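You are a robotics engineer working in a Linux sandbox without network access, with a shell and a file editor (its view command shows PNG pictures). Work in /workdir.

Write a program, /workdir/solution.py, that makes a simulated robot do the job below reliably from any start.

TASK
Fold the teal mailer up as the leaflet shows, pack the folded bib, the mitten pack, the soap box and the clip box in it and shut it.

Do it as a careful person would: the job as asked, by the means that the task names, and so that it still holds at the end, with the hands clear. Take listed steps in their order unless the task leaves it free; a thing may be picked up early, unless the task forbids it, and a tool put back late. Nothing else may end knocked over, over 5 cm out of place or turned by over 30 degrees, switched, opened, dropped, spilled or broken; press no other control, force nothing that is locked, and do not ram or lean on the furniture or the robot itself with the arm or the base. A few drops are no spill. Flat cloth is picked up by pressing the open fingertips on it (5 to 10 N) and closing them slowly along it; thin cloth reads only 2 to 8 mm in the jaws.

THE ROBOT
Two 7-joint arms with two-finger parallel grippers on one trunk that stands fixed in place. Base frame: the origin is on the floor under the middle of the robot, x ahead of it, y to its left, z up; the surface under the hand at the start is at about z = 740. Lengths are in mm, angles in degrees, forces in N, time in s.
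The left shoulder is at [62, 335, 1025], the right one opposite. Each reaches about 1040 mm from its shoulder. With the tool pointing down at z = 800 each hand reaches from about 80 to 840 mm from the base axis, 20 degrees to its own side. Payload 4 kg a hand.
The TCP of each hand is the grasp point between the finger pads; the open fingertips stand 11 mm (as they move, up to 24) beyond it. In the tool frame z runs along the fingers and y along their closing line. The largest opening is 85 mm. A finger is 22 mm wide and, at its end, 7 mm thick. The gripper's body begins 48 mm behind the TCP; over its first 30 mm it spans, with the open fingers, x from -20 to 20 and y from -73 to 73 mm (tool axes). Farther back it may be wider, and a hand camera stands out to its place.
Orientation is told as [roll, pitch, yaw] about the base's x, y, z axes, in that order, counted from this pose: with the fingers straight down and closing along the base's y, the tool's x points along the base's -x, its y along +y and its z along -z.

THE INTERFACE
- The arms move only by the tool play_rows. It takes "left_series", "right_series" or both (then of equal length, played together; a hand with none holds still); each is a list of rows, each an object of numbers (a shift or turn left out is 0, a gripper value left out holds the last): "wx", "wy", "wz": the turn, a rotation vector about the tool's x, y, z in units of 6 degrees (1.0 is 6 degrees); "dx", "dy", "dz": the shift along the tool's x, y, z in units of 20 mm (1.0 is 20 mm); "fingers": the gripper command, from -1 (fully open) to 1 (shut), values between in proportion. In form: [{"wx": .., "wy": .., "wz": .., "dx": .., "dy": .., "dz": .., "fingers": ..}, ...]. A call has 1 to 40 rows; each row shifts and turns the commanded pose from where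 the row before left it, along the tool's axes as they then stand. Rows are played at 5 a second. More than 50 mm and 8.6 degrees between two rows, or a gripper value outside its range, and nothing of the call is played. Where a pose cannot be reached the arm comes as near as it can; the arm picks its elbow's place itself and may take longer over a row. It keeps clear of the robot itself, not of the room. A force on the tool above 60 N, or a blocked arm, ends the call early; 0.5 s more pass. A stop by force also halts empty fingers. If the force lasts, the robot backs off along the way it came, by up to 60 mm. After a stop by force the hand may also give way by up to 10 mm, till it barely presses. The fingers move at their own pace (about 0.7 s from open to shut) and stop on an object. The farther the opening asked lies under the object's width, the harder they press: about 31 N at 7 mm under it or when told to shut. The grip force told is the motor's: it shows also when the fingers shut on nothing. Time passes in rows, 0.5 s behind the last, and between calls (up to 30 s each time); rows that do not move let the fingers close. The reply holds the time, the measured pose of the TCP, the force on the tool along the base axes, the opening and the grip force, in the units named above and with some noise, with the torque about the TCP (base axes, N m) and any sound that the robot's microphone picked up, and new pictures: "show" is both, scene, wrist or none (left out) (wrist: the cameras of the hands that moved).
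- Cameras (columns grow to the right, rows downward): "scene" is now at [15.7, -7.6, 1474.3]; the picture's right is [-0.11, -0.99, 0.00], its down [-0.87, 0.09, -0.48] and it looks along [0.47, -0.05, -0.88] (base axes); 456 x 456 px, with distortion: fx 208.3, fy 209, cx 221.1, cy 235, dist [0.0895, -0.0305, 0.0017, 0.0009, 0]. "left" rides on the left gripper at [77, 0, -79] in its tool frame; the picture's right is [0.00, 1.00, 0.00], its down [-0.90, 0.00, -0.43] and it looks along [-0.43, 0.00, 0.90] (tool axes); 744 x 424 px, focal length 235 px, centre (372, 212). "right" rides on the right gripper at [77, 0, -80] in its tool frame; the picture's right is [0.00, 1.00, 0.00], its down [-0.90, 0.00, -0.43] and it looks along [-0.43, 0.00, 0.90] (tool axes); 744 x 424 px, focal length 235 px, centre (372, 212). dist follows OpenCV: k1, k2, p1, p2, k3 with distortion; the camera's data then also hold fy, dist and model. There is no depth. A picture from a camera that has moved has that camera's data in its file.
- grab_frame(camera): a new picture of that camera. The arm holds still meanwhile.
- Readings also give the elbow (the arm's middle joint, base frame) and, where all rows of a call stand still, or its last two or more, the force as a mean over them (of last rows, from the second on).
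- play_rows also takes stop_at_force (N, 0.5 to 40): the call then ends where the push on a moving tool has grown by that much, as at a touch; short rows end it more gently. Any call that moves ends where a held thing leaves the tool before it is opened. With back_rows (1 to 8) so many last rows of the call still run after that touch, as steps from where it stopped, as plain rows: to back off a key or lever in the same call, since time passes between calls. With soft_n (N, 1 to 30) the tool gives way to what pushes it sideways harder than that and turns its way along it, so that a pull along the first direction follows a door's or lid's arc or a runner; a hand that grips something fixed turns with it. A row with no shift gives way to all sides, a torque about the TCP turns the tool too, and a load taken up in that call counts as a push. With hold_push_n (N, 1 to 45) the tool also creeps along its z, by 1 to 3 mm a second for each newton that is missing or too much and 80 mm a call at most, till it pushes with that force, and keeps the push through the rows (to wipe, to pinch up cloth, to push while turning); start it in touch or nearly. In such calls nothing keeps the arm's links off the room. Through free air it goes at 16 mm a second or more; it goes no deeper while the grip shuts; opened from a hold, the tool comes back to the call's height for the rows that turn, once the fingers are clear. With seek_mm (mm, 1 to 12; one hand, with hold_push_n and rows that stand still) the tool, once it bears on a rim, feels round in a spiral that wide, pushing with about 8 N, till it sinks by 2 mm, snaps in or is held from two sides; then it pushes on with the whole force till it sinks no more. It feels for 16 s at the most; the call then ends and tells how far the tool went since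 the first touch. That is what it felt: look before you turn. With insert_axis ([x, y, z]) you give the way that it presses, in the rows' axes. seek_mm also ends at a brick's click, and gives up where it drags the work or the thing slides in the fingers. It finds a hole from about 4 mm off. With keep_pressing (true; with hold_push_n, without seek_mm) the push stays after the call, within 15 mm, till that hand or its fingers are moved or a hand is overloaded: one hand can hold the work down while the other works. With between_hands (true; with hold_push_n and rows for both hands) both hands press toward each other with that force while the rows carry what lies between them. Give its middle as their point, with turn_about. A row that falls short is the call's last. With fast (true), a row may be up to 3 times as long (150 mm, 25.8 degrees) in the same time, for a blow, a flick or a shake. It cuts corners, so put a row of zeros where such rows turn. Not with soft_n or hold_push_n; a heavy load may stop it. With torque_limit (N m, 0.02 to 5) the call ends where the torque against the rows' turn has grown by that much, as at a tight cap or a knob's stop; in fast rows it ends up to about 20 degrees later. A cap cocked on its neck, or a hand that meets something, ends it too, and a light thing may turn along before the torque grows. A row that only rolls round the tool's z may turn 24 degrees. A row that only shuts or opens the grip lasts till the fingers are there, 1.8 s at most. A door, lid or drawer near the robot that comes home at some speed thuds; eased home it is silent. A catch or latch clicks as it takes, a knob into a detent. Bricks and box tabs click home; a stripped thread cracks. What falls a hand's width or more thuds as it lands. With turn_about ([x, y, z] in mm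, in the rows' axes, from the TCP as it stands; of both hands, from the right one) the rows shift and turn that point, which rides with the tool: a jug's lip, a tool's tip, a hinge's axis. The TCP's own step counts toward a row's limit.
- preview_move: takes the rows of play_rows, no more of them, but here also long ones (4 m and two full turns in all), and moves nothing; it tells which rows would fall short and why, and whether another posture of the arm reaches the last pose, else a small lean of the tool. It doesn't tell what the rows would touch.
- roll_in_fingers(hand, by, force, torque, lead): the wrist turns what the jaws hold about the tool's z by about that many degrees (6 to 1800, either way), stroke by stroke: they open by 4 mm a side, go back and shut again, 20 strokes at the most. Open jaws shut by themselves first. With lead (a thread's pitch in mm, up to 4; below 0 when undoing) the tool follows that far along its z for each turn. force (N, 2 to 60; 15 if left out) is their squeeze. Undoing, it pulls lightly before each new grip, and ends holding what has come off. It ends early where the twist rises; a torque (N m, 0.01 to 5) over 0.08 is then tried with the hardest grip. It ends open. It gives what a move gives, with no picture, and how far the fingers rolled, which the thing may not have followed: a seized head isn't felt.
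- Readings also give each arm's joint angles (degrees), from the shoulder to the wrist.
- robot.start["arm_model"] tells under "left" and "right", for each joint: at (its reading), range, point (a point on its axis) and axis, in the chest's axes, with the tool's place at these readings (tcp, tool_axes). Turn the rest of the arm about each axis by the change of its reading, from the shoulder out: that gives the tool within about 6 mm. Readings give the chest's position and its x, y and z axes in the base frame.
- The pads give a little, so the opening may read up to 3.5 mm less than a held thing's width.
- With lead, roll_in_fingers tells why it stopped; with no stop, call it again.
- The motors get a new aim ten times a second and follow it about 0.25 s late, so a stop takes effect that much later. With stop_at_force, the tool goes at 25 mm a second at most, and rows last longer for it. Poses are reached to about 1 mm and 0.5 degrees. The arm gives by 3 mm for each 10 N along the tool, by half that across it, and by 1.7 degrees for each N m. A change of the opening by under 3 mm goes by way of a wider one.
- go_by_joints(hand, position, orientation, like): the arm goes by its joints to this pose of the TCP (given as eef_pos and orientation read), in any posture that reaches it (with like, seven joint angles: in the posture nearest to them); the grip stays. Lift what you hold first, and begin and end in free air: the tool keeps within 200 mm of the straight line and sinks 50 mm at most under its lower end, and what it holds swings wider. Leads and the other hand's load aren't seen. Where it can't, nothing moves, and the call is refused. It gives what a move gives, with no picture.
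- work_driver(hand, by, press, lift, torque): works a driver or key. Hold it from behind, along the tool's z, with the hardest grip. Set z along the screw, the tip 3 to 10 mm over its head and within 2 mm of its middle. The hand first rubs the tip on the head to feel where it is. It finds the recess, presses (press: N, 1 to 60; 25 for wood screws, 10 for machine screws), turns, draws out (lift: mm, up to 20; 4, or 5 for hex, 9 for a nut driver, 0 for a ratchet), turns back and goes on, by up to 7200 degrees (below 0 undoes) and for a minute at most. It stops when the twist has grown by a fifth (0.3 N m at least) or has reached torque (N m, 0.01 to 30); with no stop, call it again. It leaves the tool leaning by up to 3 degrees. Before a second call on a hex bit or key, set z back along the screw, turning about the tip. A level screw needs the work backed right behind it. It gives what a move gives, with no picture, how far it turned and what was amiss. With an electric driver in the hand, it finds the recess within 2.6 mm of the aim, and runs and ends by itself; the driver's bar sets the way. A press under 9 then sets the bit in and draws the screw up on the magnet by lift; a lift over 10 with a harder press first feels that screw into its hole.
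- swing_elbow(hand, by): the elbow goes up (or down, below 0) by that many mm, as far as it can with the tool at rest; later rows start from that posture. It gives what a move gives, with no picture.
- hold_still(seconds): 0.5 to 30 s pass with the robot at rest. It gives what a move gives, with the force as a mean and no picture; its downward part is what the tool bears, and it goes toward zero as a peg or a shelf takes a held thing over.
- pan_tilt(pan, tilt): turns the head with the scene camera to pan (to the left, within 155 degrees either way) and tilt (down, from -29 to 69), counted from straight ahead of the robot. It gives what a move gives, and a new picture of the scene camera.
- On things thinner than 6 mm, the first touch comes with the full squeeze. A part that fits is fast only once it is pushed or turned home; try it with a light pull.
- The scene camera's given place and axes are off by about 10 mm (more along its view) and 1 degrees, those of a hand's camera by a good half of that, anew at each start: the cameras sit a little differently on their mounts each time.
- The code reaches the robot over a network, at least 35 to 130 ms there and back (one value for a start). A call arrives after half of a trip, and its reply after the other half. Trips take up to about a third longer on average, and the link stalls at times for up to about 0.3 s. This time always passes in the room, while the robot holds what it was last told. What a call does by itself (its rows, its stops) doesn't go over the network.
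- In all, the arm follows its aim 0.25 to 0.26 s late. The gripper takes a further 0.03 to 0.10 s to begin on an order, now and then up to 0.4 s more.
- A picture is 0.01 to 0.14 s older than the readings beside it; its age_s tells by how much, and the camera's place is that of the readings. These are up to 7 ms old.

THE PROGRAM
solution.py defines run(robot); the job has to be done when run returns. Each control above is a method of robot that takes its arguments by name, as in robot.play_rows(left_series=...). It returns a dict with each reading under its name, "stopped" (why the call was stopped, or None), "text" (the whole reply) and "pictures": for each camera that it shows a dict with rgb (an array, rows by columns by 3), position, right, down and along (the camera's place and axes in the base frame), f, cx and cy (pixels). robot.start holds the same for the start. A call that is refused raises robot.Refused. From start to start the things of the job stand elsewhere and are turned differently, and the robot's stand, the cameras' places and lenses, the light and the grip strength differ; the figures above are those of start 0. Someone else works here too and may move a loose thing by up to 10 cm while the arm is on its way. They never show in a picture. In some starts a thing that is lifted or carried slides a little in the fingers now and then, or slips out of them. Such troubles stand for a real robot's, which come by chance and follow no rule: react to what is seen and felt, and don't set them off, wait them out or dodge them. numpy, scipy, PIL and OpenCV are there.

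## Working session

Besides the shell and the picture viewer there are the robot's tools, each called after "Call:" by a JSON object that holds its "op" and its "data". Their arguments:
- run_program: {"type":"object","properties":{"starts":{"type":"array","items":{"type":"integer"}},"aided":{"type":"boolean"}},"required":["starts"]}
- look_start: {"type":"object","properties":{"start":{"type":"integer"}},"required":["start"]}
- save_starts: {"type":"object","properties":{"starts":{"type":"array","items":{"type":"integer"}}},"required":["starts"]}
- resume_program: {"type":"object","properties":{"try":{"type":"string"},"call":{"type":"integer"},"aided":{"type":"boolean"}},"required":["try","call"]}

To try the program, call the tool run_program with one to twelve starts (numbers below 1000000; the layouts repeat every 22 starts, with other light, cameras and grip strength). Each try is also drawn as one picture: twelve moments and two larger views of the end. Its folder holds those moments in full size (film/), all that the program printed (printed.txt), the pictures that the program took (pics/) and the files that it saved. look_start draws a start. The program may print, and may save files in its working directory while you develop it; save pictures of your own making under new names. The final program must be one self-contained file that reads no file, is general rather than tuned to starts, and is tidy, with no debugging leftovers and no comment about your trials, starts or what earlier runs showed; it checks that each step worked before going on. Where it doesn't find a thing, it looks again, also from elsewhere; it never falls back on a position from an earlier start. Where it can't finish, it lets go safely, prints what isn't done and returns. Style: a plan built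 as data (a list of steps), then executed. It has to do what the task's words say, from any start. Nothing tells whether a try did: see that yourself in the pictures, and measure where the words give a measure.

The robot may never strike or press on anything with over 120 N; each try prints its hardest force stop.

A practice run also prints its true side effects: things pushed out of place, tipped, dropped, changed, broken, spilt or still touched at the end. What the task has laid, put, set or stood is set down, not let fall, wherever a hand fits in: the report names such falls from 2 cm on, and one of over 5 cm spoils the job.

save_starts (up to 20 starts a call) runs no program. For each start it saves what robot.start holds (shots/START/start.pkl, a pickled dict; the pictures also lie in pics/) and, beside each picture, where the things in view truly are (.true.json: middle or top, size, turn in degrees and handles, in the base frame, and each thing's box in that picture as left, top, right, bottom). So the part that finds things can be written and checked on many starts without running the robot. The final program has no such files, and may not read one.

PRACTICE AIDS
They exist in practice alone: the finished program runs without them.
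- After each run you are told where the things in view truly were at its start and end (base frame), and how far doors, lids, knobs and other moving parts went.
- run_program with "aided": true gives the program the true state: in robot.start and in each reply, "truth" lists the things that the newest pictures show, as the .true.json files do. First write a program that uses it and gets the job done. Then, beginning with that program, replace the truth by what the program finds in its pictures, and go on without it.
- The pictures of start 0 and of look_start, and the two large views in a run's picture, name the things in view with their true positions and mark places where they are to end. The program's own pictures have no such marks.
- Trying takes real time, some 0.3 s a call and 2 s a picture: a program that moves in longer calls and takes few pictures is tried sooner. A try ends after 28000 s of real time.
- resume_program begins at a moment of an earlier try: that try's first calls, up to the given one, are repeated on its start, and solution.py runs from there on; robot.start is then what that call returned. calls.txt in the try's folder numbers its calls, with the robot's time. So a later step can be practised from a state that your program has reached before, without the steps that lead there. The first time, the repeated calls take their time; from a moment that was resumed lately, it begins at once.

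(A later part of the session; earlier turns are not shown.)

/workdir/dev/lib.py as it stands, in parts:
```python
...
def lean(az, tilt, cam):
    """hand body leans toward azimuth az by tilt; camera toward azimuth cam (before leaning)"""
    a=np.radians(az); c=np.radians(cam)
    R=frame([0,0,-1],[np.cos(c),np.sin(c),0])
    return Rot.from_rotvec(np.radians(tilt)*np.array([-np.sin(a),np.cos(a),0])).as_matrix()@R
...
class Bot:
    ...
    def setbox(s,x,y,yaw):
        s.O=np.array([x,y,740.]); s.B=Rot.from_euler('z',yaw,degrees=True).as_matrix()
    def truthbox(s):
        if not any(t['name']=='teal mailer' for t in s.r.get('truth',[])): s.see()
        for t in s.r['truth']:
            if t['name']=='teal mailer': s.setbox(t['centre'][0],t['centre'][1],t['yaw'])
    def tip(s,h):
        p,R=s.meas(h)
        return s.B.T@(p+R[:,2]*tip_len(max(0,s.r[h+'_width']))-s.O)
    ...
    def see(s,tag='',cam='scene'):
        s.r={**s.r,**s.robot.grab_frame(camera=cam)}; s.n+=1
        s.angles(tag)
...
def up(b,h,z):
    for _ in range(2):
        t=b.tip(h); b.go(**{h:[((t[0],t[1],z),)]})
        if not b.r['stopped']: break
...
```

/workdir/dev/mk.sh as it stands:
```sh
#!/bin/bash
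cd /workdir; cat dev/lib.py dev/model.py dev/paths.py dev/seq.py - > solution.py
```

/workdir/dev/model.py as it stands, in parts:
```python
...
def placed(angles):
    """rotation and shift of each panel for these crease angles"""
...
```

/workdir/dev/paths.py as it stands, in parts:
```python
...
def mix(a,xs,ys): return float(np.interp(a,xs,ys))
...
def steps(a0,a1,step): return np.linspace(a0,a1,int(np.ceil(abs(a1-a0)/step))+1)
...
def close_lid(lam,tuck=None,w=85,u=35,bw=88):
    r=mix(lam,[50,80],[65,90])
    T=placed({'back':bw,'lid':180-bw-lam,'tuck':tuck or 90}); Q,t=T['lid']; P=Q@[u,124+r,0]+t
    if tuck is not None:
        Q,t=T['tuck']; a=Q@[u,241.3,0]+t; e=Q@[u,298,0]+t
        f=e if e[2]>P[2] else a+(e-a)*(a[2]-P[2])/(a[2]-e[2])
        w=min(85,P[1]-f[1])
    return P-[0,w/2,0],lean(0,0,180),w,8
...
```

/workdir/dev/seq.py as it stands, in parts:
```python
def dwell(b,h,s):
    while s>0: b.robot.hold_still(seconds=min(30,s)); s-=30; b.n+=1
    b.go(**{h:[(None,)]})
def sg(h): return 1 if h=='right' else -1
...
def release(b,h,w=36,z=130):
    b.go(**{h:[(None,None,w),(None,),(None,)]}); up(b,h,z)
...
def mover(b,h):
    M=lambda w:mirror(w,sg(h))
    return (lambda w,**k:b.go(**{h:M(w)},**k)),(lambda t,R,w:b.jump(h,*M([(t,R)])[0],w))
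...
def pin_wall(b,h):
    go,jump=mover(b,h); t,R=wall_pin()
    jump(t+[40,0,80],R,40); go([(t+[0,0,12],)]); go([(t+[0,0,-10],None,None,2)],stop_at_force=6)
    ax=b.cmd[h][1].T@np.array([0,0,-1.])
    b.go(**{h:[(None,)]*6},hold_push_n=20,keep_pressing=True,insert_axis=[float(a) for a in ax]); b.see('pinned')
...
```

Call:
{"op": "resume_program", "data": {"try": "038_start20", "call": 231, "aided": true}}

```text
start 20: the program ran to its end; ended at 758 s after 46 calls; force stops 0; side effects: gift mailer front is still touched; picture: runs/039_start20/film.png
truly, at the start (base frame, mm): teal mailer middle [562.0, -1.0, 741.0], turned -89.0 degrees; folded bib middle [711.0, 230.0, 748.0], turned -142.0 degrees; teal mailer inside top [566.0, -1.0, 743.0], turned -89.0 degrees; mitten pack middle [543.0, 352.0, 748.0], turned -77.0 degrees; soap box middle [512.0, -411.0, 749.0], turned 149.0 degrees; clip box middle [699.0, -221.0, 748.0], turned 49.0 degrees; teal mailer right inner wall middle [567.0, -205.0, 741.0], turned to 0.0 degrees (shut 90.0, open 0.0); teal mailer right wall top middle [566.0, -171.0, 741.0], turned to 0.0 degrees (shut 90.0, open 0.0); teal mailer right front ear middle [474.0, -130.0, 741.0], turned to -0.0 degrees (shut 90.0, open 0.0); teal mailer right outer wall middle [565.0, -136.0, 741.0], turned to -0.0 degrees (shut 90.0, open 0.0); teal mailer left front ear middle [468.0, 124.0, 741.0], turned to -0.0 degrees (shut 90.0, open 0.0); teal mailer left wall top middle [557.0, 169.0, 741.0], turned to 0.0 degrees (shut 90.0, open 0.0); teal mailer left outer wall middle [558.0, 134.0, 741.0], turned to -0.0 degrees (shut 90.0, open 0.0); teal mailer left inner wall middle [556.0, 203.0, 741.0], turned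 to 0.0 degrees (shut 90.0, open 0.0); teal mailer right back ear middle [656.0, -125.0, 741.0], turned to 0.0 degrees (shut 90.0, open 0.0); teal mailer front wall middle [470.0, -3.0, 741.0], turned to 0.0 degrees (shut 90.0, open 0.0)
truly, at the end (base frame, mm): teal mailer middle [513.0, -5.0, 742.0], turned -89.0 degrees; folded bib middle [711.0, 230.0, 748.0], turned -142.0 degrees; teal mailer inside top [517.0, -5.0, 743.0], turned -89.0 degrees; mitten pack middle [543.0, 352.0, 748.0], turned -77.0 degrees; soap box middle [512.0, -411.0, 749.0], turned 149.0 degrees; clip box middle [699.0, -221.0, 748.0], turned 49.0 degrees; teal mailer left front ear middle [478.0, 95.0, 772.0], turned to 89.5 degrees (shut 90.0, open 0.0); teal mailer front wall middle [452.0, -6.0, 773.0], turned to 89.9 degrees (shut 90.0, open 0.0); teal mailer left wall top middle [511.0, 95.0, 805.0], turned to 91.8 degrees (shut 90.0, open 0.0); teal mailer left inner wall middle [511.0, 91.0, 773.0], turned to 87.6 degrees (shut 90.0, open 0.0); teal mailer left outer wall middle [511.0, 99.0, 773.0], turned to 89.6 degrees (shut 90.0, open 0.0); teal mailer tuck flap middle [580.0, -4.0, 949.0], turned to 17.2 degrees (shut 90.0, open 0.0); teal mailer left lid wing middle [558.0, 86.0, 866.0], turned to 95.0 degrees (shut 90.0, open 0.0); teal mailer back wall middle [576.0, -4.0, 773.0], turned to 85.3 degrees (shut 90.0, open 0.0); teal mailer lid middle [582.0, -4.0, 863.0], turned to 0.9 degrees (shut 90.0, open 0.0); teal mailer right lid wing middle [561.0, -94.0, 866.0], turned to 95.8 degrees (shut 90.0, open 0.0)
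truly, parts that move: teal mailer right inner wall turns from 90 (shut) to 0 (open) degrees: 0 at the start, 0 to 101.1 on the way, 87.5 at the end; teal mailer right wall top turns from 90 (shut) to 0 (open) degrees: 0 at the start, 0 to 92.2 on the way, 91.7 at the end; teal mailer right front ear turns from 90 (shut) to 0 (open) degrees: -0 at the start, -0 to 89.5 on the way, 89.5 at the end; teal mailer right outer wall turns from 90 (shut) to 0 (open) degrees: -0 at the start, -0 to 89.7 on the way, 89.6 at the end; teal mailer left front ear turns from 90 (shut) to 0 (open) degrees: -0 at the start, -0 to 89.6 on the way, 89.5 at the end; teal mailer left wall top turns from 90 (shut) to 0 (open) degrees: 0 at the start, 0 to 92.1 on the way, 91.8 at the end; teal mailer left outer wall turns from 90 (shut) to 0 (open) degrees: -0 at the start, -0 to 89.8 on the way, 89.6 at the end; teal mailer left inner wall turns from 90 (shut) to 0 (open) degrees: 0 at the start, 0 to 98.4 on the way, 87.6 at the end
LT=92 L=-6 RLW=160 RT=92 TF=-1
20  r tip[ 58.4  50.9 126. ] e[0.7 0.7 0.5] 0.3 F[ 1.  -1.9 -0.3] w0.0 oF[-2.2  0.1 -0.1]  
    21 held 514,-4,742 y-88 t0 FW=90 LBE=90 LFE=90 LIW=88 LOW=90 LT=92 L=-6 RLW=160 RT=92 TF=-1
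22  r tip[163.8   2.5 177.4] e[-0.4  0.2  0.2] 0.2 F[-0.2 -0.1 -0.4] w0.0 oF[-0.4  0.4  0.4]  
    23 free 513,-5,742 y-89 t0 BW=89 FW=90 LBE=90 LFE=90 LIW=88 LOW=90 LT=92 L=-1 RLW=96 RT=92
24 jump right [109.4  40.8 288.4] [  6.  37. -37.  60.  21.  90. 144.] 0.0 [  6.  37. -37.  59.  21.  90. 144.] 
25  r tip[ 50.5  60.6 251.5] e[0.4 0.  0.6] 0.3 F[-1.2  0.2  0.3] w0.0 oF[0.3 0.3 0.5]  
    26 above 513,-5,742 y-89 t0 BW=89 FW=90 LFE=90 LIW=88 LLW=95 LOW=90 LT=92 L=-1 RLW=96 TF=-1
27  r tip[ 51.   61.3 238.5] e[0. 0. 0.] 0.0 F[-0.7  0.2  1.3] w0.0 oF[-0.2 -0.6  0.1]  
    28 touch 513,-5,742 y-89 t0 BW=89 FW=90 LFE=90 LIW=88 LLW=95 LOW=90 LT=92 L=-1 RLW=96 TF=-1
29  r tip[ 49.7  34.8 237.6] e[-0.3 -0.7  0.7] 0.1 F[-0.  -0.4  2.9] w0.0 oF[-1.2 -0.6  0. ]  
    30 ahead 513,-5,742 y-89 t0 BW=89 FW=90 LFE=90 LIW=88 LLW=95 LOW=90 LT=92 L=6 RLW=96 TF=1
31  r tip[ 49.9  30.5 236.4] e[-0.  -0.4 11.5] 1.0 F[ 2.1 -1.6 18.7] w0.0 oF[0.4 1.1 0.4]  
    32 down 513,-5,742 y-89 t0 BW=89 FW=90 LFE=90 LIW=88 LLW=95 LOW=90 LT=92 L=7 RLW=96 TF=2
33  r tip[ 49.7  17.8 213.6] e[-0.3 -1.   0.3] 0.2 F[-0.1 -0.4  0.5] w0.0 oF[-0.3 -0.7 -0.1]  
    34 tuck 60 513,-5,742 y-89 t0 BW=85 FW=90 LFE=90 LIW=88 LLW=95 LOW=90 LT=92 L=1 RLW=96 TF=17
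35  r tip[ 49.5   9.1 184.3] e[-0.4 -1.1 -1.1] 0.1 F[-0.  -0.4  0. ] w0.0 oF[0.  0.5 0.1]  
    36 tuck 90 513,-5,742 y-89 t0 BW=85 FW=90 LFE=90 LIW=88 LLW=95 LOW=90 LT=92 L=1 RLW=96 TF=17
37  r tip[ 49.4  13.3 160.4] e[-0.6 -1.5 -1.4] 0.1 F[-0.2 -0.6 -0.2] w0.0 oF[0.4 0.5 0.8]  
    38 tuck 120 513,-5,742 y-89 t0 FW=90 LFE=90 LIW=88 LLW=95 LOW=90 LT=92 L=1 RLW=96 RT=92 TF=17
39  r tip[ 49.3  24.2 146.9] e[-0.7 -1.2 -1. ] 0.1 F[1.3 0.4 0.6] w0.0 oF[-0.3  0.7  0.6]  
    40 tuck 142 513,-5,742 y-89 t0 FW=90 LFE=90 LIW=88 LLW=95 LOW=90 LT=92 L=1 RLW=96 RT=92 TF=17
42  r tip[ 49.4  24.1 147. ] e[-0.6 -1.4 -0.9] 0.1 F[-0.3  0.2  0.2] w0.0 oF[-0.9 -0.3  0.6]  
    43 held 513,-5,742 y-89 t0 FW=90 LFE=90 LIW=88 LLW=95 LOW=90 LT=92 L=1 RLW=96 RT=92 TF=17
44  r tip[ 49.1  13.1 204.1] e[-0.9 -1.2 -0.5] 0.1 F[-0.4  0.5 -1.1] w0.0 oF[-0.4  0.6  0.3]  
45  r tip[ 48.   11.7 260. ] e[-1.  -1.4 -0. ] 0.2 F[-1.3  0.5 -1. ] w0.0 oF[-0.2  0.3 -0.8]  
    46 free 513,-5,742 y-89 t0 BW=85 FW=90 LFE=90 LIW=88 LLW=95 LOW=90 LT=92 L=1 RLW=96 TF=17
```

```bash
cd /workdir; sed -n '252,255p' runs/039_start20/calls.txt | cut -c1-150; cat >> dev/paths.py <<'EOF'
def tuck_press(a,u=38):
    R=lean(0,0,270+22); Q,t=placed({'back':mix(a,[90,140],[89,86]),'lid':mix(a,[40,90,150],[3,0,-4]),'tuck':a})['tuck']
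    if a<=90: return Q@[u,298,1.35]+t+[0,0,1.35*np.sin(np.radians(a))],R
    return Q@[u,298-mix(a,[90,120],[20,14]),0]+t+[0,-20,0],R
EOF
cat >> dev/seq.py <<'EOF'
def fold_tuck(b,h,u=38,top=150):
    go,jump=mover(b,h); R=tuck_press(0)[1]; t=np.array([u,62,239.])
    jump(t+[60,-20,50],R,40); go([(t+[0,0,12],)],show='wrist'); b.see('above')
    go([(t+[0,0,-10],None,None,2)],stop_at_force=5); b.see('touch'); t=b.tip(h)*[sg(h),1,1]
    go([(None,),(None,),(t+[0,-26,0],None,None,4)],hold_push_n=9); b.see('ahead')
    go([(t+[0,-30,-16],None,None,3),(None,),(None,)]); b.see('down')
    a0=45
    for a in (60,90,120,top):
        go([(*tuck_press(x,u),None,5) for x in steps(a0,a,6)]); b.see(f'tuck {a}'); a0=a
    dwell(b,h,20); b.see('held')
    go([tuck_press(x,u) for x in steps(top,70,6)]); up(b,h,260); b.see('free')
EOF
dev/mk.sh <<'EOF'
def run(robot):
    b=Bot(robot); b.truthbox(); b.w['right']=0; b.w['left']=0
    fold_tuck(b,'right')
EOF
```

```text
252 709.1 s grab_frame
253 712.8 s play_rows
254 712.8 s grab_frame
255 715.7 s go_by_joints
```

Call:
{"op": "resume_program", "data": {"try": "039_start20", "call": 253, "aided": true}}

```text
start 20: the program ran to its end; ended at 765 s after 25 calls; force stops 0; side effects: gift mailer front is still touched; picture: runs/040_start20/film.png
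truly, at the start (base frame, mm): teal mailer middle [562.0, -1.0, 741.0], turned -89.0 degrees; folded bib middle [711.0, 230.0, 748.0], turned -142.0 degrees; teal mailer inside top [566.0, -1.0, 743.0], turned -89.0 degrees; mitten pack middle [543.0, 352.0, 748.0], turned -77.0 degrees; soap box middle [512.0, -411.0, 749.0], turned 149.0 degrees; clip box middle [699.0, -221.0, 748.0], turned 49.0 degrees; teal mailer right inner wall middle [567.0, -205.0, 741.0], turned to 0.0 degrees (shut 90.0, open 0.0); teal mailer right wall top middle [566.0, -171.0, 741.0], turned to 0.0 degrees (shut 90.0, open 0.0); teal mailer right front ear middle [474.0, -130.0, 741.0], turned to -0.0 degrees (shut 90.0, open 0.0); teal mailer right outer wall middle [565.0, -136.0, 741.0], turned to -0.0 degrees (shut 90.0, open 0.0); teal mailer left front ear middle [468.0, 124.0, 741.0], turned to -0.0 degrees (shut 90.0, open 0.0); teal mailer left wall top middle [557.0, 169.0, 741.0], turned to 0.0 degrees (shut 90.0, open 0.0); teal mailer left outer wall middle [558.0, 134.0, 741.0], turned to -0.0 degrees (shut 90.0, open 0.0); teal mailer left inner wall middle [556.0, 203.0, 741.0], turned to 0.0 degrees (shut 90.0, open 0.0); teal mailer right back ear middle [656.0, -125.0, 741.0], turned to 0.0 degrees (shut 90.0, open 0.0); teal mailer front wall middle [470.0, -3.0, 741.0], turned to 0.0 degrees (shut 90.0, open 0.0)
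truly, at the end (base frame, mm): teal mailer middle [515.0, -2.0, 742.0], turned -88.0 degrees; folded bib middle [711.0, 230.0, 748.0], turned -142.0 degrees; teal mailer inside top [519.0, -2.0, 743.0], turned -88.0 degrees; mitten pack middle [543.0, 352.0, 748.0], turned -77.0 degrees; soap box middle [512.0, -411.0, 749.0], turned 149.0 degrees; clip box middle [699.0, -221.0, 748.0], turned 49.0 degrees; teal mailer left front ear middle [478.0, 97.0, 772.0], turned to 89.5 degrees (shut 90.0, open 0.0); teal mailer front wall middle [455.0, -4.0, 773.0], turned to 89.7 degrees (shut 90.0, open 0.0); teal mailer left wall top middle [512.0, 98.0, 805.0], turned to 91.7 degrees (shut 90.0, open 0.0); teal mailer left inner wall middle [512.0, 95.0, 773.0], turned to 87.6 degrees (shut 90.0, open 0.0); teal mailer left outer wall middle [512.0, 102.0, 773.0], turned to 89.5 degrees (shut 90.0, open 0.0); teal mailer tuck flap middle [563.0, 0.0, 926.0], turned to 85.9 degrees (shut 90.0, open 0.0); teal mailer left lid wing middle [560.0, 90.0, 866.0], turned to 95.0 degrees (shut 90.0, open 0.0); teal mailer back wall middle [579.0, 0.0, 773.0], turned to 84.7 degrees (shut 90.0, open 0.0); teal mailer lid middle [586.0, 0.0, 863.0], turned to 1.0 degrees (shut 90.0, open 0.0); teal mailer right lid wing middle [566.0, -90.0, 866.0], turned to 95.8 degrees (shut 90.0, open 0.0)
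truly, parts that move: teal mailer right inner wall turns from 90 (shut) to 0 (open) degrees: 0 at the start, 0 to 87.6 on the way, 87.6 at the end; teal mailer right wall top turns from 90 (shut) to 0 (open) degrees: 0 at the start, 0 to 92 on the way, 91.7 at the end; teal mailer right front ear turns from 90 (shut) to 0 (open) degrees: -0 at the start, -0 to 89.5 on the way, 89.5 at the end; teal mailer right outer wall turns from 90 (shut) to 0 (open) degrees: -0 at the start, -0 to 89.6 on the way, 89.6 at the end; teal mailer left front ear turns from 90 (shut) to 0 (open) degrees: -0 at the start, -0 to 89.5 on the way, 89.5 at the end; teal mailer left wall top turns from 90 (shut) to 0 (open) degrees: 0 at the start, 0 to 91.9 on the way, 91.7 at the end; teal mailer left outer wall turns from 90 (shut) to 0 (open) degrees: -0 at the start, -0 to 89.6 on the way, 89.5 at the end; teal mailer left inner wall turns from 90 (shut) to 0 (open) degrees: 0 at the start, 0 to 87.6 on the way, 87.6 at the end
2 jump right [ 97.5  42.1 288.5] [ -2.  48. -70.  58.  45.  98. 151.] 0.0 [ -1.  47. -68.  57.  43.  98. 152.] 
3  r tip[ 38.3  61.9 251.5] e[ 0.2 -0.   0.5] 0.1 F[0.6 0.1 0.8] w39.9 oF[-0.2 -0.3 -0.2]  
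    4 above 513,-5,742 y-89 t0 BW=89 FW=90 LFE=90 LIW=88 LLW=95 LOW=90 LT=92 L=-1 RLW=96 TF=-1
5  r tip[ 38.5  62.2 238.6] e[0. 0. 0.] 0.0 F[-0.6 -0.1  1.7] w39.9 oF[ 0.6 -0.  -0.2]  
    6 touch 513,-5,742 y-89 t0 BW=89 FW=90 LFE=90 LIW=88 LLW=95 LOW=90 LT=92 L=-1 RLW=96 TF=-1
7  r tip[ 39.3  36.4 237. ] e[ 0.7  0.1 -1.7] 0.4 F[-0.2 -0.4  8.1] w40.5 oF[ 0.2 -0.7 -0.4]  
    8 ahead 513,-5,742 y-89 t0 BW=89 FW=90 LFE=90 LIW=88 LLW=95 LOW=90 LT=92 L=7 RLW=96 TF=1
9  r tip[ 43.3  33.5 231.8] e[4.7 0.9 8.8] 1.0 F[ 9.5 -2.3 23.9] w42.9 oF[-3.   1.   0.1]  
    10 down 514,-2,742 y-88 t0 BW=89 FW=90 LFE=90 LIW=88 LLW=95 LOW=90 LT=92 L=8 RLW=96 TF=7
12  r tip[ 38.5  10.1 211.3] e[ 0.5 -0.3  0.1] 0.3 F[-0.  -2.   4.6] w41.3 oF[-0.4  0.8 -0.9]  
    13 tuck 60 515,-1,742 y-88 t0 BW=89 FW=90 LFE=90 LIW=88 LLW=95 LOW=90 LT=92 L=2 RLW=96 TF=55
14  r tip[ 37.7   6.1 184.1] e[-0.3 -0.8 -0.5] 0.4 F[ 0.2 -0.9  3.1] w40.7 oF[ 0.1  0.7 -0.4]  
    15 tuck 90 515,-1,742 y-88 t0 BW=89 FW=90 LFE=90 LIW=88 LLW=95 LOW=90 LT=92 RLW=96 TF=88
16  r tip[ 38.4  13.8 163.8] e[ 0.3 -0.4 -1. ] 0.4 F[-1.  -1.8  3.4] w40.7 oF[1.  1.9 1.3]  
    17 tuck 120 515,-1,742 y-88 t0 FW=90 LFE=90 LIW=88 LLW=95 LOW=90 LT=92 L=-2 RLW=96 RT=92 TF=114
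18  r tip[ 37.3  33.3 147.5] e[-0.7 -0.5 -0.6] 0.4 F[ 0.3 -0.8  3.6] w40.7 oF[1.  0.3 0.3]  
    19 tuck 150 515,-1,742 y-88 t0 FW=90 LFE=90 LIW=88 LLW=95 LOW=90 LT=92 L=-3 RLW=96 RT=92 TF=141
21  r tip[ 37.4  33.7 146.2] e[-0.6 -0.1 -1.8] 0.4 F[ 0.1 -1.2  1.6] w39.9 oF[1.6 0.6 0.8]  
    22 held 515,-2,742 y-88 t0 FW=90 LFE=90 LIW=88 LLW=95 LOW=90 LT=92 L=-4 RLW=96 RT=92 TF=143
23  r tip[ 37.9   7.9 200.5] e[-0.1  0.1 -2.1] 0.4 F[-0.6 -0.4  0. ] w39.9 oF[ 0.2  0.7 -0.2]  
24  r tip[ 37.7   7.3 258.9] e[-0.2 -0.4 -1.1] 0.3 F[-0.7 -0.3  0.4] w39.9 oF[0.  0.2 0.9]  
    25 free 515,-2,742 y-88 t0 BW=85 FW=90 LFE=90 LIW=88 LLW=95 LOW=90 LT=92 L=1 RLW=96 TF=86
```

```bash
cd /workdir; cat >> dev/seq.py <<'EOF'
def shut(b,h):
    go,jump=mover(b,h); t,R,w,_=close_lid(95); t=t+[0,8,0]
    jump(t+[20,0,90],R,85); go([(t,R)]); b.see('astride')
    go([close_lid(x) for x in steps(92,62,6)]); b.see('62')
    go([close_lid(x) for x in steps(62,44,6)]); b.see('44')
    go([close_lid(*x) for x in ((40,100),(36,112),(32,115))]); b.see('32')
    go([close_lid(*x) for x in ((28,115),(24,112),(20,108),(16,102))]); b.see('16')
    go([close_lid(14)]); b.see('opened')
    go([close_lid(x) for x in (10,6,3)]); b.see('3')
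    t=close_lid(0)[0]; go([(t+[0,0,-10],None,None,2)],stop_at_force=10); b.see('pressed')
    go([(t+[0,0,8],None,None,2),(t+[0,0,25],None,None,5)]); b.see('eased'); up(b,h,200); b.see('free')
EOF
dev/mk.sh <<'EOF'
def run(robot):
    b=Bot(robot); b.truthbox(); b.w['right']=40; b.w['left']=0; b.log=False
    b.go(right=[((200,0,280),)]); release(b,'left',36,140); b.truthbox()
    pin_wall(b,'left'); b.log=True
    shut(b,'right')
    for i in range(3): dwell(b,'right',10); b.see('later')
EOF
```

```text
(no output)
```

Call:
{"op": "resume_program", "data": {"try": "040_start20", "call": 277, "aided": true}}

```text
start 20: the program ran to its end; ended at 843 s after 40 calls; force stops 0; side effects: gift mailer left side is still touched; gift mailer left roll is still touched; picture: runs/041_start20/film.png
truly, at the start (base frame, mm): teal mailer middle [562.0, -1.0, 741.0], turned -89.0 degrees; folded bib middle [711.0, 230.0, 748.0], turned -142.0 degrees; teal mailer inside top [566.0, -1.0, 743.0], turned -89.0 degrees; mitten pack middle [543.0, 352.0, 748.0], turned -77.0 degrees; soap box middle [512.0, -411.0, 749.0], turned 149.0 degrees; clip box middle [699.0, -221.0, 748.0], turned 49.0 degrees; teal mailer right inner wall middle [567.0, -205.0, 741.0], turned to 0.0 degrees (shut 90.0, open 0.0); teal mailer right wall top middle [566.0, -171.0, 741.0], turned to 0.0 degrees (shut 90.0, open 0.0); teal mailer right front ear middle [474.0, -130.0, 741.0], turned to -0.0 degrees (shut 90.0, open 0.0); teal mailer right outer wall middle [565.0, -136.0, 741.0], turned to -0.0 degrees (shut 90.0, open 0.0); teal mailer left front ear middle [468.0, 124.0, 741.0], turned to -0.0 degrees (shut 90.0, open 0.0); teal mailer left wall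 top middle [557.0, 169.0, 741.0], turned to 0.0 degrees (shut 90.0, open 0.0); teal mailer left outer wall middle [558.0, 134.0, 741.0], turned to -0.0 degrees (shut 90.0, open 0.0); teal mailer left inner wall middle [556.0, 203.0, 741.0], turned to 0.0 degrees (shut 90.0, open 0.0); teal mailer right back ear middle [656.0, -125.0, 741.0], turned to 0.0 degrees (shut 90.0, open 0.0); teal mailer front wall middle [470.0, -3.0, 741.0], turned to 0.0 degrees (shut 90.0, open 0.0)
truly, at the end (base frame, mm): teal mailer middle [513.0, -4.0, 741.0], turned -90.0 degrees; folded bib middle [711.0, 230.0, 748.0], turned -142.0 degrees; teal mailer inside top [517.0, -4.0, 743.0], turned -90.0 degrees; mitten pack middle [543.0, 352.0, 748.0], turned -77.0 degrees; soap box middle [512.0, -411.0, 749.0], turned 149.0 degrees; clip box middle [699.0, -221.0, 748.0], turned 49.0 degrees; teal mailer left wall top middle [513.0, 95.0, 804.0], turned to 91.7 degrees (shut 90.0, open 0.0); teal mailer left lid wing middle [509.0, 86.0, 790.0], turned to 94.9 degrees (shut 90.0, open 0.0); teal mailer left outer wall middle [513.0, 99.0, 773.0], turned to 90.4 degrees (shut 90.0, open 0.0); teal mailer left inner wall middle [513.0, 92.0, 773.0], turned to 87.6 degrees (shut 90.0, open 0.0); teal mailer left front ear middle [479.0, 96.0, 772.0], turned to 89.9 degrees (shut 90.0, open 0.0); teal mailer lid middle [514.0, -4.0, 813.0], turned to 80.1 degrees (shut 90.0, open 0.0); teal mailer tuck flap middle [455.0, -4.0, 794.0], turned to 97.9 degrees (shut 90.0, open 0.0); teal mailer front wall middle [452.0, -4.0, 773.0], turned to 89.1 degrees (shut 90.0, open 0.0); teal mailer back wall middle [572.0, -4.0, 773.0], turned to 91.2 degrees (shut 90.0, open 0.0); teal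 mailer right wall top middle [512.0, -105.0, 804.0], turned to 91.5 degrees (shut 90.0, open 0.0)
truly, parts that move: teal mailer right inner wall turns from 90 (shut) to 0 (open) degrees: 0 at the start, 0 to 87.7 on the way, 87.7 at the end; teal mailer right wall top turns from 90 (shut) to 0 (open) degrees: 0 at the start, 0 to 91.8 on the way, 91.5 at the end; teal mailer right front ear turns from 90 (shut) to 0 (open) degrees: -0 at the start, -0 to 89.5 on the way, 89.5 at the end; teal mailer right outer wall turns from 90 (shut) to 0 (open) degrees: -0 at the start, -0 to -0 on the way, -0 at the end; teal mailer left front ear turns from 90 (shut) to 0 (open) degrees: -0 at the start, -0 to 89.9 on the way, 89.9 at the end; teal mailer left wall top turns from 90 (shut) to 0 (open) degrees: 0 at the start, 0 to 91.8 on the way, 91.7 at the end; teal mailer left outer wall turns from 90 (shut) to 0 (open) degrees: -0 at the start, -0 to 90.4 on the way, 90.4 at the end; teal mailer left inner wall turns from 90 (shut) to 0 (open) degrees: 0 at the start, 0 to 87.6 on the way, 87.6 at the end
 45.] 0.0 [ 10.  43. -41.  62.  27.  84.  46.] 
12  r tip[ 34.9  38.2 154.4] e[-0.1  0.8 -0. ] 0.3 F[ 0.3  0.4 -0.4] w85.2 oF[-1.4 -1.2 19.8]  
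    13 astride 515,-2,741 y-88 t0 FW=90 LFE=90 LIW=88 LLW=95 LOW=90 LT=92 L=1 RLW=96 RT=92 TF=86
14  r tip[ 35.3 -11.9 133.3] e[0.3 1.9 1.6] 0.4 F[0.6 2.6 3.3] w85.2 oF[-2.5 -2.5 18.8]  
    15 62 515,-2,741 y-88 t0 FW=90 LFE=90 LIW=88 LLW=95 LOW=90 LT=92 L=22 RLW=96 RT=92 TF=86
16  r tip[ 35.2 -24.5 113.1] e[0.2 1.1 2.1] 0.4 F[0.7 2.7 4.5] w85.2 oF[-2.6 -2.4 18.8]  
    17 44 515,-2,741 y-88 t0 FW=90 LFE=90 LIW=88 LLW=95 LOW=90 LT=92 L=39 RLW=96 RT=92 TF=85
18  r tip[ 35.8 -16.6 103.3] e[ 0.7 -0.3  3. ] 0.8 F[ 2.  -1.1  5.8] w49.1 oF[-2.8 -3.  19.2]  
    19 32 513,-3,741 y-90 t0 FW=90 LFE=90 LIW=88 LLW=95 LOW=90 LT=92 L=50 RLW=96 RT=92 TF=122
20  r tip[ 34.9 -25.3  89.2] e[-0.1  0.2  5.2] 0.9 F[ 1.3 -2.4 12.4] w53.2 oF[-1.4 -1.4 18.2]  
    21 16 513,-3,741 y-90 t0 FW=90 LFE=90 LIW=88 LLW=95 LOW=90 LT=92 L=63 RLW=96 RT=92 TF=119
22  r tip[ 35.1 -40.5  83.4] e[0.1 2.  1.7] 0.4 F[0.4 2.7 2. ] w84.7 oF[-1.8 -2.  19.3]  
    23 opened 512,-4,741 y-90 t0 FW=90 LFE=90 LIW=88 LLW=95 LOW=90 LT=92 L=69 RLW=96 RT=92 TF=103
24  r tip[ 35.2 -43.7  71. ] e[0.2 0.9 1.6] 0.3 F[-0.9  0.9  3.5] w84.7 oF[-2.3 -3.2 20.7]  
    25 3 512,-4,741 y-90 t0 FW=90 LFE=90 LIW=88 LLW=95 LOW=90 LT=92 L=82 RLW=96 RT=92 TF=96
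26  r tip[ 35.1 -41.6  61.7] e[0.1 3.  5.1] 0.9 F[1.3 2.1 9.5] w86.1 oF[-2.7 -3.3 19.8]  
    27 pressed 512,-4,741 y-90 t0 FW=89 LFE=90 LIW=88 LLW=95 LOW=90 LT=92 L=91 RLW=96 RT=92 TF=89
28  r tip[ 35.5 -44.1  91.3] e[ 0.5  0.7 -0. ] 0.2 F[0.  0.3 0.2] w85.4 oF[-2.1 -2.3 19.9]  
    29 eased 512,-4,741 y-90 t0 FW=89 LFE=90 LIW=88 LLW=95 LOW=90 LT=92 L=81 RLW=96 RT=92 TF=97
30  r tip[ 34.2 -43.2 200.2] e[-1.3  0.9  0. ] 0.1 F[-0.5 -1.   0. ] w85.4 oF[-2.1 -2.4 19.4]  
    31 free 512,-4,741 y-90 t0 BW=91 FW=89 LFE=90 LIW=88 LLW=95 LOW=90 LT=92 L=81 RT=92 TF=97
33  r tip[ 34.6 -43.2 200.3] e[-1.   1.   0.1] 0.2 F[ 0.2 -0.2 -0.6] w85.4 oF[-1.7 -2.1 19.3]  
    34 later 512,-4,741 y-90 t0 BW=91 FW=89 LFE=90 LIW=88 LLW=95 LOW=90 LT=92 L=81 RT=92 TF=98
36  r tip[ 34.6 -43.2 200.3] e[-1.   1.   0.1] 0.2 F[-0.2  0.   0.4] w85.4 oF[-1.7 -1.7 19.2]  
    37 later 512,-4,741 y-90 t0 BW=91 FW=89 LFE=90 LIW=88 LLW=95 LOW=90 LT=92 L=80 RT=92 TF=98
39  r tip[ 34.7 -43.2 200.3] e[-0.9  1.   0.1] 0.2 F[-0.4  0.1 -1.3] w85.4 oF[-1.8 -1.7 19.4]  
    40 later 513,-4,741 y-90 t0 BW=91 FW=89 LFE=90 LIW=88 LLW=95 LOW=90 LT=92 L=80 RT=92 TF=98
```

```bash
cd /workdir
cat >> dev/paths.py <<'EOF'
def pinch_lid(lam,tuck,u=35,bw=90):
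    """open jaws astride the tuck crease, one tip on the lid and one on the tuck"""
    w=mix(lam,[45,65],[62,44]); Q,t=placed({'back':bw,'lid':180-bw-lam})['lid']
    r=w*np.sin(np.radians(tuck-lam))/np.sin(np.radians(tuck))
    return Q@[u,241.3+1.35*np.tan(np.radians(tuck/2))-r,0]+t-[0,w/2,0],lean(0,0,180),w,6
def press_lid(lam,u=35,bw=90,r=62):
    Q,t=placed({'back':bw,'lid':180-bw-lam})['lid']
    return Q@[u,124+r,0]+t-[0,42.5,0],lean(0,0,180),85,6
EOF
cat >> dev/seq.py <<'EOF'
def shut(b,h):
    go,jump=mover(b,h); R=lean(0,0,180); u=35
    jump((u+20,52,270),R,60); go([((u,52,222),)]); b.see('above')
    go([((u,52,200),None,None,6),((u,50,182),None,None,6),((u,48,170),None,None,6)]); b.see('down')
    go([pinch_lid(90,112)]); b.see('90')
    go([pinch_lid(x,112) for x in steps(90,45,5)]); b.see('45')
    go([pinch_lid(x,110) for x in steps(45,30,5)]); b.see('30')
    go([pinch_lid(x,108) for x in steps(30,22,4)]); b.see('22')
    go([pinch_lid(x,104) for x in steps(22,14,4)]); b.see('14')
    go([press_lid(12)]); b.see('opened')
    go([press_lid(x) for x in (8,5,3)]); b.see('3')
    t=press_lid(0)[0]; go([(t+[0,0,-10],None,None,2)],stop_at_force=10); b.see('pressed')
    go([(t+[0,0,8],None,None,2),(t+[0,0,25],None,None,5)]); b.see('eased')
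    dwell(b,h,10); b.see('later')
    go([(t+[0,0,-10],None,None,2)],stop_at_force=10); dwell(b,h,60); b.see('pressed')
    go([(t+[0,0,8],None,None,2),(t+[0,0,25],None,None,5)]); b.see('eased'); up(b,h,200); b.see('free')
EOF
dev/mk.sh <<'EOF'
def run(robot):
    b=Bot(robot); b.truthbox(); b.w['right']=40; b.w['left']=0; b.log=False
    go,jump=mover(b,'right'); b.setbox(513,-5,-89)
    go([(*tuck_press(x),None,5) for x in steps(90,122,6)]); b.see('122')
    go([tuck_press(x) for x in steps(122,50,6)]); up(b,'right',260); b.see('free')
    b.go(right=[((200,0,280),)]); release(b,'left',36,140); b.truthbox()
    pin_wall(b,'left'); b.log=True
    shut(b,'right')
    for i in range(2): dwell(b,'right',30); b.see('later')
EOF
```

```text
(no output)
```

Call:
{"op": "resume_program", "data": {"try": "040_start20", "call": 267, "aided": true}}

```text
start 20: the program ran to its end; ended at 932 s after 56 calls; force stops 0; side effects: gift mailer left side is still touched; gift mailer left roll is still touched; picture: runs/042_start20/film.png
truly, at the start (base frame, mm): teal mailer middle [562.0, -1.0, 741.0], turned -89.0 degrees; folded bib middle [711.0, 230.0, 748.0], turned -142.0 degrees; teal mailer inside top [566.0, -1.0, 743.0], turned -89.0 degrees; mitten pack middle [543.0, 352.0, 748.0], turned -77.0 degrees; soap box middle [512.0, -411.0, 749.0], turned 149.0 degrees; clip box middle [699.0, -221.0, 748.0], turned 49.0 degrees; teal mailer right inner wall middle [567.0, -205.0, 741.0], turned to 0.0 degrees (shut 90.0, open 0.0); teal mailer right wall top middle [566.0, -171.0, 741.0], turned to 0.0 degrees (shut 90.0, open 0.0); teal mailer right front ear middle [474.0, -130.0, 741.0], turned to -0.0 degrees (shut 90.0, open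 0.0); teal mailer right outer wall middle [565.0, -136.0, 741.0], turned to -0.0 degrees (shut 90.0, open 0.0); teal mailer left front ear middle [468.0, 124.0, 741.0], turned to -0.0 degrees (shut 90.0, open 0.0); teal mailer left wall top middle [557.0, 169.0, 741.0], turned to 0.0 degrees (shut 90.0, open 0.0); teal mailer left outer wall middle [558.0, 134.0, 741.0], turned to -0.0 degrees (shut 90.0, open 0.0); teal mailer left inner wall middle [556.0, 203.0, 741.0], turned to 0.0 degrees (shut 90.0, open 0.0); teal mailer right back ear middle [656.0, -125.0, 741.0], turned to 0.0 degrees (shut 90.0, open 0.0); teal mailer front wall middle [470.0, -3.0, 741.0], turned to 0.0 degrees (shut 90.0, open 0.0)
truly, at the end (base frame, mm): teal mailer middle [515.0, -4.0, 741.0], turned -89.0 degrees; folded bib middle [711.0, 230.0, 748.0], turned -142.0 degrees; teal mailer inside top [519.0, -4.0, 743.0], turned -89.0 degrees; mitten pack middle [543.0, 352.0, 748.0], turned -77.0 degrees; soap box middle [512.0, -411.0, 749.0], turned 149.0 degrees; clip box middle [699.0, -221.0, 748.0], turned 49.0 degrees; teal mailer left wall top middle [514.0, 95.0, 804.0], turned to 91.7 degrees (shut 90.0, open 0.0); teal mailer left outer wall middle [514.0, 99.0, 773.0], turned to 90.3 degrees (shut 90.0, open 0.0); teal mailer left lid wing middle [514.0, 86.0, 779.0], turned to 94.8 degrees (shut 90.0, open 0.0); teal mailer left inner wall middle [514.0, 92.0, 773.0], turned to 87.6 degrees (shut 90.0, open 0.0); teal mailer left front ear middle [480.0, 95.0, 772.0], turned to 89.9 degrees (shut 90.0, open 0.0); teal mailer lid middle [516.0, -4.0, 802.0], turned to 90.9 degrees (shut 90.0, open 0.0); teal mailer tuck flap middle [457.0, -5.0, 772.0], turned to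 88.8 degrees (shut 90.0, open 0.0); teal mailer front wall middle [454.0, -5.0, 773.0], turned to 89.0 degrees (shut 90.0, open 0.0); teal mailer back wall middle [575.0, -3.0, 773.0], turned to 91.2 degrees (shut 90.0, open 0.0); teal mailer right wall top middle [517.0, -104.0, 804.0], turned to 91.4 degrees (shut 90.0, open 0.0)
truly, parts that move: teal mailer right inner wall turns from 90 (shut) to 0 (open) degrees: 0 at the start, 0 to 87.8 on the way, 87.8 at the end; teal mailer right wall top turns from 90 (shut) to 0 (open) degrees: 0 at the start, 0 to 91.8 on the way, 91.4 at the end; teal mailer right front ear turns from 90 (shut) to 0 (open) degrees: -0 at the start, -0 to 89.5 on the way, 89.5 at the end; teal mailer right outer wall turns from 90 (shut) to 0 (open) degrees: -0 at the start, -0 to -0 on the way, -0 at the end; teal mailer left front ear turns from 90 (shut) to 0 (open) degrees: -0 at the start, -0 to 90 on the way, 89.9 at the end; teal mailer left wall top turns from 90 (shut) to 0 (open) degrees: 0 at the start, 0 to 91.8 on the way, 91.7 at the end; teal mailer left outer wall turns from 90 (shut) to 0 (open) degrees: -0 at the start, -0 to 90.4 on the way, 90.3 at the end; teal mailer left inner wall turns from 90 (shut) to 0 (open) degrees: 0 at the start, 0 to 87.6 on the way, 87.6 at the end
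.2] 0.8 F[ 1.  -1.9  8.1] w63.6 oF[-1.9 -1.9 18.7]  
    26 30 515,-2,741 y-88 t0 FW=90 LFE=90 LIW=88 LLW=95 LOW=90 LT=92 L=52 RLW=96 RT=92 TF=109
27  r tip[ 35.3 -19.5  90.5] e[0.3 0.4 3.6] 0.8 F[-0.3 -2.8  7.4] w64.0 oF[-1.3 -1.7 18.5]  
    28 22 515,-2,741 y-88 t0 FW=90 LFE=90 LIW=88 LLW=95 LOW=90 LT=92 L=60 RLW=96 RT=92 TF=107
29  r tip[ 35.1 -23.1  83.7] e[0.2 0.3 3.9] 0.8 F[-0.1 -1.6  7.9] w63.5 oF[-1.2 -1.5 18.8]  
    30 14 515,-2,741 y-88 t0 FW=90 LFE=90 LIW=88 LLW=95 LOW=90 LT=92 L=68 RLW=96 RT=92 TF=104
31  r tip[ 35.6 -39.9  80. ] e[0.6 2.3 0.9] 0.8 F[0.4 3.8 2.8] w85.2 oF[-2.2 -1.9 18.5]  
    32 opened 514,-3,741 y-89 t0 FW=90 LFE=90 LIW=88 LLW=95 LOW=90 LT=92 L=73 RLW=96 RT=92 TF=102
33  r tip[ 36.  -42.6  70.5] e[1.  1.2 1. ] 0.6 F[-0.2  1.5  3.6] w85.2 oF[-2.2 -1.9 18.6]  
    34 3 514,-3,741 y-89 t0 FW=90 LFE=90 LIW=88 LLW=95 LOW=90 LT=92 L=83 RLW=96 RT=92 TF=96
35  r tip[ 35.7 -40.5  61.4] e[0.7 3.2 4.8] 1.3 F[0.7 1.8 9.1] w86.0 oF[-2.1 -2.  18.2]  
    36 pressed 514,-3,741 y-89 t0 FW=89 LFE=90 LIW=88 LLW=95 LOW=90 LT=92 L=91 RLW=96 RT=92 TF=89
37  r tip[ 35.8 -43.3  90.3] e[ 0.8  0.6 -0.8] 0.3 F[ 0.4 -1.4  0. ] w84.8 oF[-2.6 -1.8 19.5]  
    38 eased 514,-3,741 y-89 t0 FW=89 LFE=90 LIW=88 LLW=95 LOW=90 LT=92 L=91 RLW=96 RT=92 TF=89
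40  r tip[ 35.8 -43.4  90.1] e[ 0.8  0.5 -1. ] 0.2 F[1.3 0.4 0.6] w84.8 oF[-2.8 -1.4 19.7]  
    41 later 514,-3,741 y-89 t0 FW=89 LFE=90 LIW=88 LLW=95 LOW=90 LT=92 L=91 RLW=96 RT=92 TF=89
42  r tip[ 35.9 -40.6  61.4] e[0.9 3.2 4.8] 1.1 F[2.5 1.8 7. ] w86.0 oF[-1.4 -1.3 18. ]  
45  r tip[ 35.9 -40.7  61.3] e[0.9 3.1 4.7] 1.1 F[1.6 1.2 6.5] w86.0 oF[-2.4 -1.2 18.7]  
    46 pressed 514,-4,741 y-89 t0 FW=89 LFE=90 LIW=88 LLW=95 LOW=90 LT=92 L=91 RFE=90 RLW=96 TF=89
47  r tip[ 35.5 -43.3  91.3] e[0.5 0.6 0.2] 0.3 F[-0.3 -0.6 -0.9] w84.8 oF[-3.  -0.9 18.5]  
    48 eased 514,-4,741 y-89 t0 FW=89 LFE=90 LIW=88 LLW=95 LOW=90 LT=92 L=91 RLW=96 RT=92 TF=89
49  r tip[ 35.4 -41.8 199. ] e[-0.1  1.4 -0.9] 0.2 F[-0.5  0.   0.2] w84.8 oF[-2.7 -2.9 21.7]  
    50 free 515,-4,741 y-89 t0 BW=91 FW=89 LFE=90 LIW=88 LLW=95 LOW=90 LT=92 L=91 RT=92 TF=89
52  r tip[ 35.4 -41.7 199.1] e[-0.1  1.5 -0.8] 0.2 F[ 0.1 -0.5  0.4] w84.8 oF[-0.2  0.2 18.8]  
    53 later 515,-4,741 y-89 t0 BW=91 FW=89 LFE=90 LIW=88 LLW=95 LOW=90 LT=92 L=91 RT=91 TF=89
55  r tip[ 35.4 -41.7 199.1] e[-0.1  1.5 -0.8] 0.2 F[0.2 0.7 0.1] w84.8 oF[-1.5 -0.5 18.3]  
    56 later 515,-4,741 y-89 t0 BW=91 FW=89 LFE=90 LIW=88 LLW=95 LOW=90 LT=92 L=91 RT=91 TF=89
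```

```bash
cd /workdir
for r in 024 028 034; do echo "=== $r"; sed -n '/^def run/,$p' runs/${r}_start20/solution.py; done; echo; cut -c1-200 runs/028_start20/printed.txt; head -3 runs/034_start20/calls.txt
```

```text
=== 024
def run(robot):
    b=Bot(robot); b.truthbox(); b.log=False
    b.jump('left',(0,40,60),lean(0,0,90),85)
    hold(b,'left',0,40,12)
    for i in range(2):
        b.see(); b.truthbox()
        d=b.B.T@np.array([510-b.O[0],0-b.O[1],0])
        b.go(left=[(b.tip('left')+d,None,None,4)],hold_push_n=12)
    up(b,'left',40); b.see('dragged'); b.truthbox()
    b.go(left=[((-50,106,40),)]); hold(b,'left',-50,106,15); b.see('pinned'); b.truthbox()
    b.log=True
    b.jump('right',clamp(0)[0]+[0,-15,60],clamp(0)[1],50)
    b.go(right=[(clamp(0)[0]+[0,-8,0],),clamp(0)])
    b.go(right=[clamp(a) for a in steps(0,58,4)]); b.see('ramped')
    b.go(right=[clamp(59,d=22,w=25),(*wall_grip(65,60,60),4),(None,None,0),(None,),(None,)],show='wrist'); b.see('grip')
    b.go(right=[wall_grip(65,a,a) for a in steps(60,92,6)]); b.see('up')
    b.go(right=[wall_grip(65,a,90) for a in steps(90,42,6)]); b.see('half')
    up(b,'left',120); b.go(left=[((-250,60,200),)])
    b.go(right=[wall_grip(65,a,90) for a in steps(42,0,6)]); b.see('down')
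    b.go(right=[wall_grip(65,0,a) for a in steps(90,115,6)]); b.see('over')
    b.go(right=[wall_grip(65,0,a) for a in steps(115,62,6)]); b.see('back')
    b.jump('left',(-203,0,60),lean(0,0,180),85); hold(b,'left',-203,0,12)
    b.go(right=[(None,None,40),(None,)]); b.see('free')
    b.go(right=[(wall_grip(65,0,62,r=110)[0],)])
    b.jump('right',(200,200,230),lid_push(40)[1],0)
    b.see(); b.truthbox()
    b.go(right=[(lid_push(35)[0]+[0,0,90],),lid_push(35)]); b.see('behind')
    a0=35
    for a in (90,145):
        b.go(right=[lid_push(x) for x in steps(a0,a,5)]); b.see(f'lid {a}'); a0=a
    b.go(right=[lid_push(x) for x in steps(a0,62,5)]); b.see('free')
    b.go(right=[(lid_push(62)[0]+[150,0,60],)],show='wrist')
=== 028
def run(robot):
    b=Bot(robot); b.truthbox(); b.log=False
    b.jump('left',(-92,98,60),lean(90,15,90),85); hold(b,'left',-92,98,18); b.see('pinned'); b.truthbox()
    b.jump('right',clamp(0)[0]+[0,-15,60],clamp(0)[1],50)
    b.go(right=[(clamp(0)[0]+[0,-8,0],),clamp(0)])
    b.go(right=[clamp(a) for a in steps(0,58,4)]); b.see('ramped')
    b.log=True
    b.go(right=[clamp(59,d=22,w=25),(*wall_grip(80,60,60),4),(None,None,0),(None,),(None,)]); b.see('grip')
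    b.go(right=[wall_grip(80,a,a,r=40) for a in steps(60,100,6)]); b.see('up')
    b.go(right=[wall_grip(80,a,max(a,90),r=40) for a in steps(100,46,6)]); b.see('half')
    b.log=False
    up(b,'left',120); b.go(left=[((-300,60,200),)]); b.log=True
    b.go(right=[wall_grip(80,a,90,r=40) for a in steps(46,0,6)]); b.see('down')
    b.go(right=[wall_grip(80,0,a,r=40) for a in steps(90,115,6)]); b.see('over')
    b.log=False
    b.go(right=[wall_grip(80,0,a,r=40) for a in steps(115,62,6)]); b.see('back')
    b.jump('left',(-203,0,60),lean(0,0,180),85); hold(b,'left',-203,0,12)
    b.go(right=[(None,None,40),(None,)]); b.see('free')
    b.go(right=[(wall_grip(80,0,62,r=110)[0],)])
    b.jump('right',(200,200,230),lid_push(40)[1],0)
    b.see(); b.truthbox(); b.log=True; b.strict=False
    b.go(right=[(lid_push(36)[0]+[120,0,20],),lid_push(36)]); b.see('behind')
    a0=36
    for a in (90,125,150):
        b.go(right=[lid_push(x) for x in steps(a0,a,4)]); b.see(f'lid {a}'); a0=a
    b.go(right=[lid_push(x) for x in steps(a0,62,4)]); b.see('free')
    b.go(right=[(lid_push(62)[0]+[150,0,60],)],show='wrist')
=== 034
def run(robot):
    b=Bot(robot); b.truthbox(); b.w['right']=0
    b.log=False
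    b.go(right=[(lid_push(80)[0]+[200,0,30],),((250,-160,230),),((-40,-130,120),front_push(50)[1]),front_push(50,-40)])
    b.go(right=[front_push(x,-40) for x in steps(50,143,5)])
    t=front_push(143,-40)[0]; b.log=True
    b.go(right=[(t+[0,0,-14],None,None,3)]); b.see('pressed')
    dwell(b,'right',45); b.see('45 s')
    b.log=False; b.go(right=[front_push(x,-40) for x in steps(143,75,5)])
    up(b,'right',150); b.go(right=[((200,-90,160),)]); b.see('free'); b.truthbox(); b.log=True
    ears(b,'right'); b.truthbox()
    grip_front(b,'right')
    up(b,'left',100); b.see(); b.truthbox()
    ears(b,'left')

    6 pinned 509,-1,742 y-89 t0 
    11 ramped 538,-2,798 y-88 t54 BW=47 FW=5 LBE=-1 L=7
12  r tip[ 81.  -19.9 139.8] e[ 1.1 -0.4  0. ] 0.6 F[-0.4 -2.  -0.8] w3.5 oF[ 0.6 -1.8 17.7]  
    13 grip 540,-2,797 y-88 t56 BW=52 FW=4 LBE=-1 L=5
14  r tip[ 78.7  84.8 161.9] e[-1.4 -3.4  2.1] 0.8 F[-1.8 -5.5  2.5] w3.5 oF[ 0.3  0.1 17.7]  
    15 up 579,0,805 y-88 t96 BW=93 FW=5 LBE=-1 L=3
16  r tip[ 79.5 -20.6 128.6] e[-0.5  2.5  0.4] 1.2 F[-4.2  5.  -2.8] w3.6 oF[-0.1 -1.2 16.6]  
    17 half 531,-1,787 y-88 t47 BW=47 FW=40 L=1
20  r tip[ 80.5 -60.8  41.1] e[ 0.5 -0.4 -0.2] 0.3 F[ 0.8 -0.7  1.9] w2.8 oF[ 0.6  0.7 -0.2]  
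    21 down 509,-3,743 y-89 t1 BW=37 FW=88
22  r tip[ 80.9 -44.   39. ] e[ 0.9 -0.5  1.5] 0.2 F[-0.3 -0.2  1.3] w2.8 oF[ 0.   0.4 -0.1]  
    23 over 510,-4,743 y-89 t1 BW=37 FW=113
    25 back 508,-3,743 y-89 t1 BW=36 FW=61
    31 free 508,-3,742 y-89 t0 FW=57
    35  508,-3,742 y-89 t0 BW=36 FW=57
36  r tip[ 35.1 270.7 119.2] e[4.  3.6 3.4] 0.5 F[6.  6.1 4. ] w0.1 oF[-0.7 -2.1 13.3]  
    37 behind 508,-2,745 y-89 t2 FW=57 LOW=2
38  r tip[ 33.5  72.2 213.3] e[-1.5 -0.8  0.4] 0.4 F[ 0.1 -0.3  0.5] w0.1 oF[-1.8 -2.3 12.2]  
    39 lid 90 508,-2,742 y-89 t0 BW=86 L=6 TF=2
40  r tip[ 33.1 -15.6 131.9] e[-1.9 -1.   0.1] 0.2 F[ 0.4  2.3 -0.7] w0.1 oF[-0.9 -2.6 12.2]  
    41 lid 125 508,-2,742 y-89 t0 BW=120 L=8 TF=1
42  r tip[ 33.5 -45.6  76.1] e[-1.4  0.4  0.3] 0.4 F[-0.6  2.3  1.8] w0.1 oF[-1.6 -1.5 11.2]  
    43 lid 150 507,-2,742 y-89 t0 FW=57 LBE=-4 L=19 TF=1
44  r tip[ 29.  185.5 185.9] e[-2.  -1.1 -0.5] 0.2 F[-0.7 -0.2 -1. ] w0.1 oF[-1.5 -1.5 12.4]  
    45 free 507,-2,742 y-89 t0 BW=69 LBE=-1 L=6 TF=1
46  r tip[180.2 185.1 246.3] e[-0.8 -1.6 -0.1] 0.2 F[-0.2  0.5 -0.1] w0.1 oF[-0.9 -2.1 12. ]  
1 0.8 s play_rows
2 11.7 s go_by_joints
3 12.7 s play_rows
```

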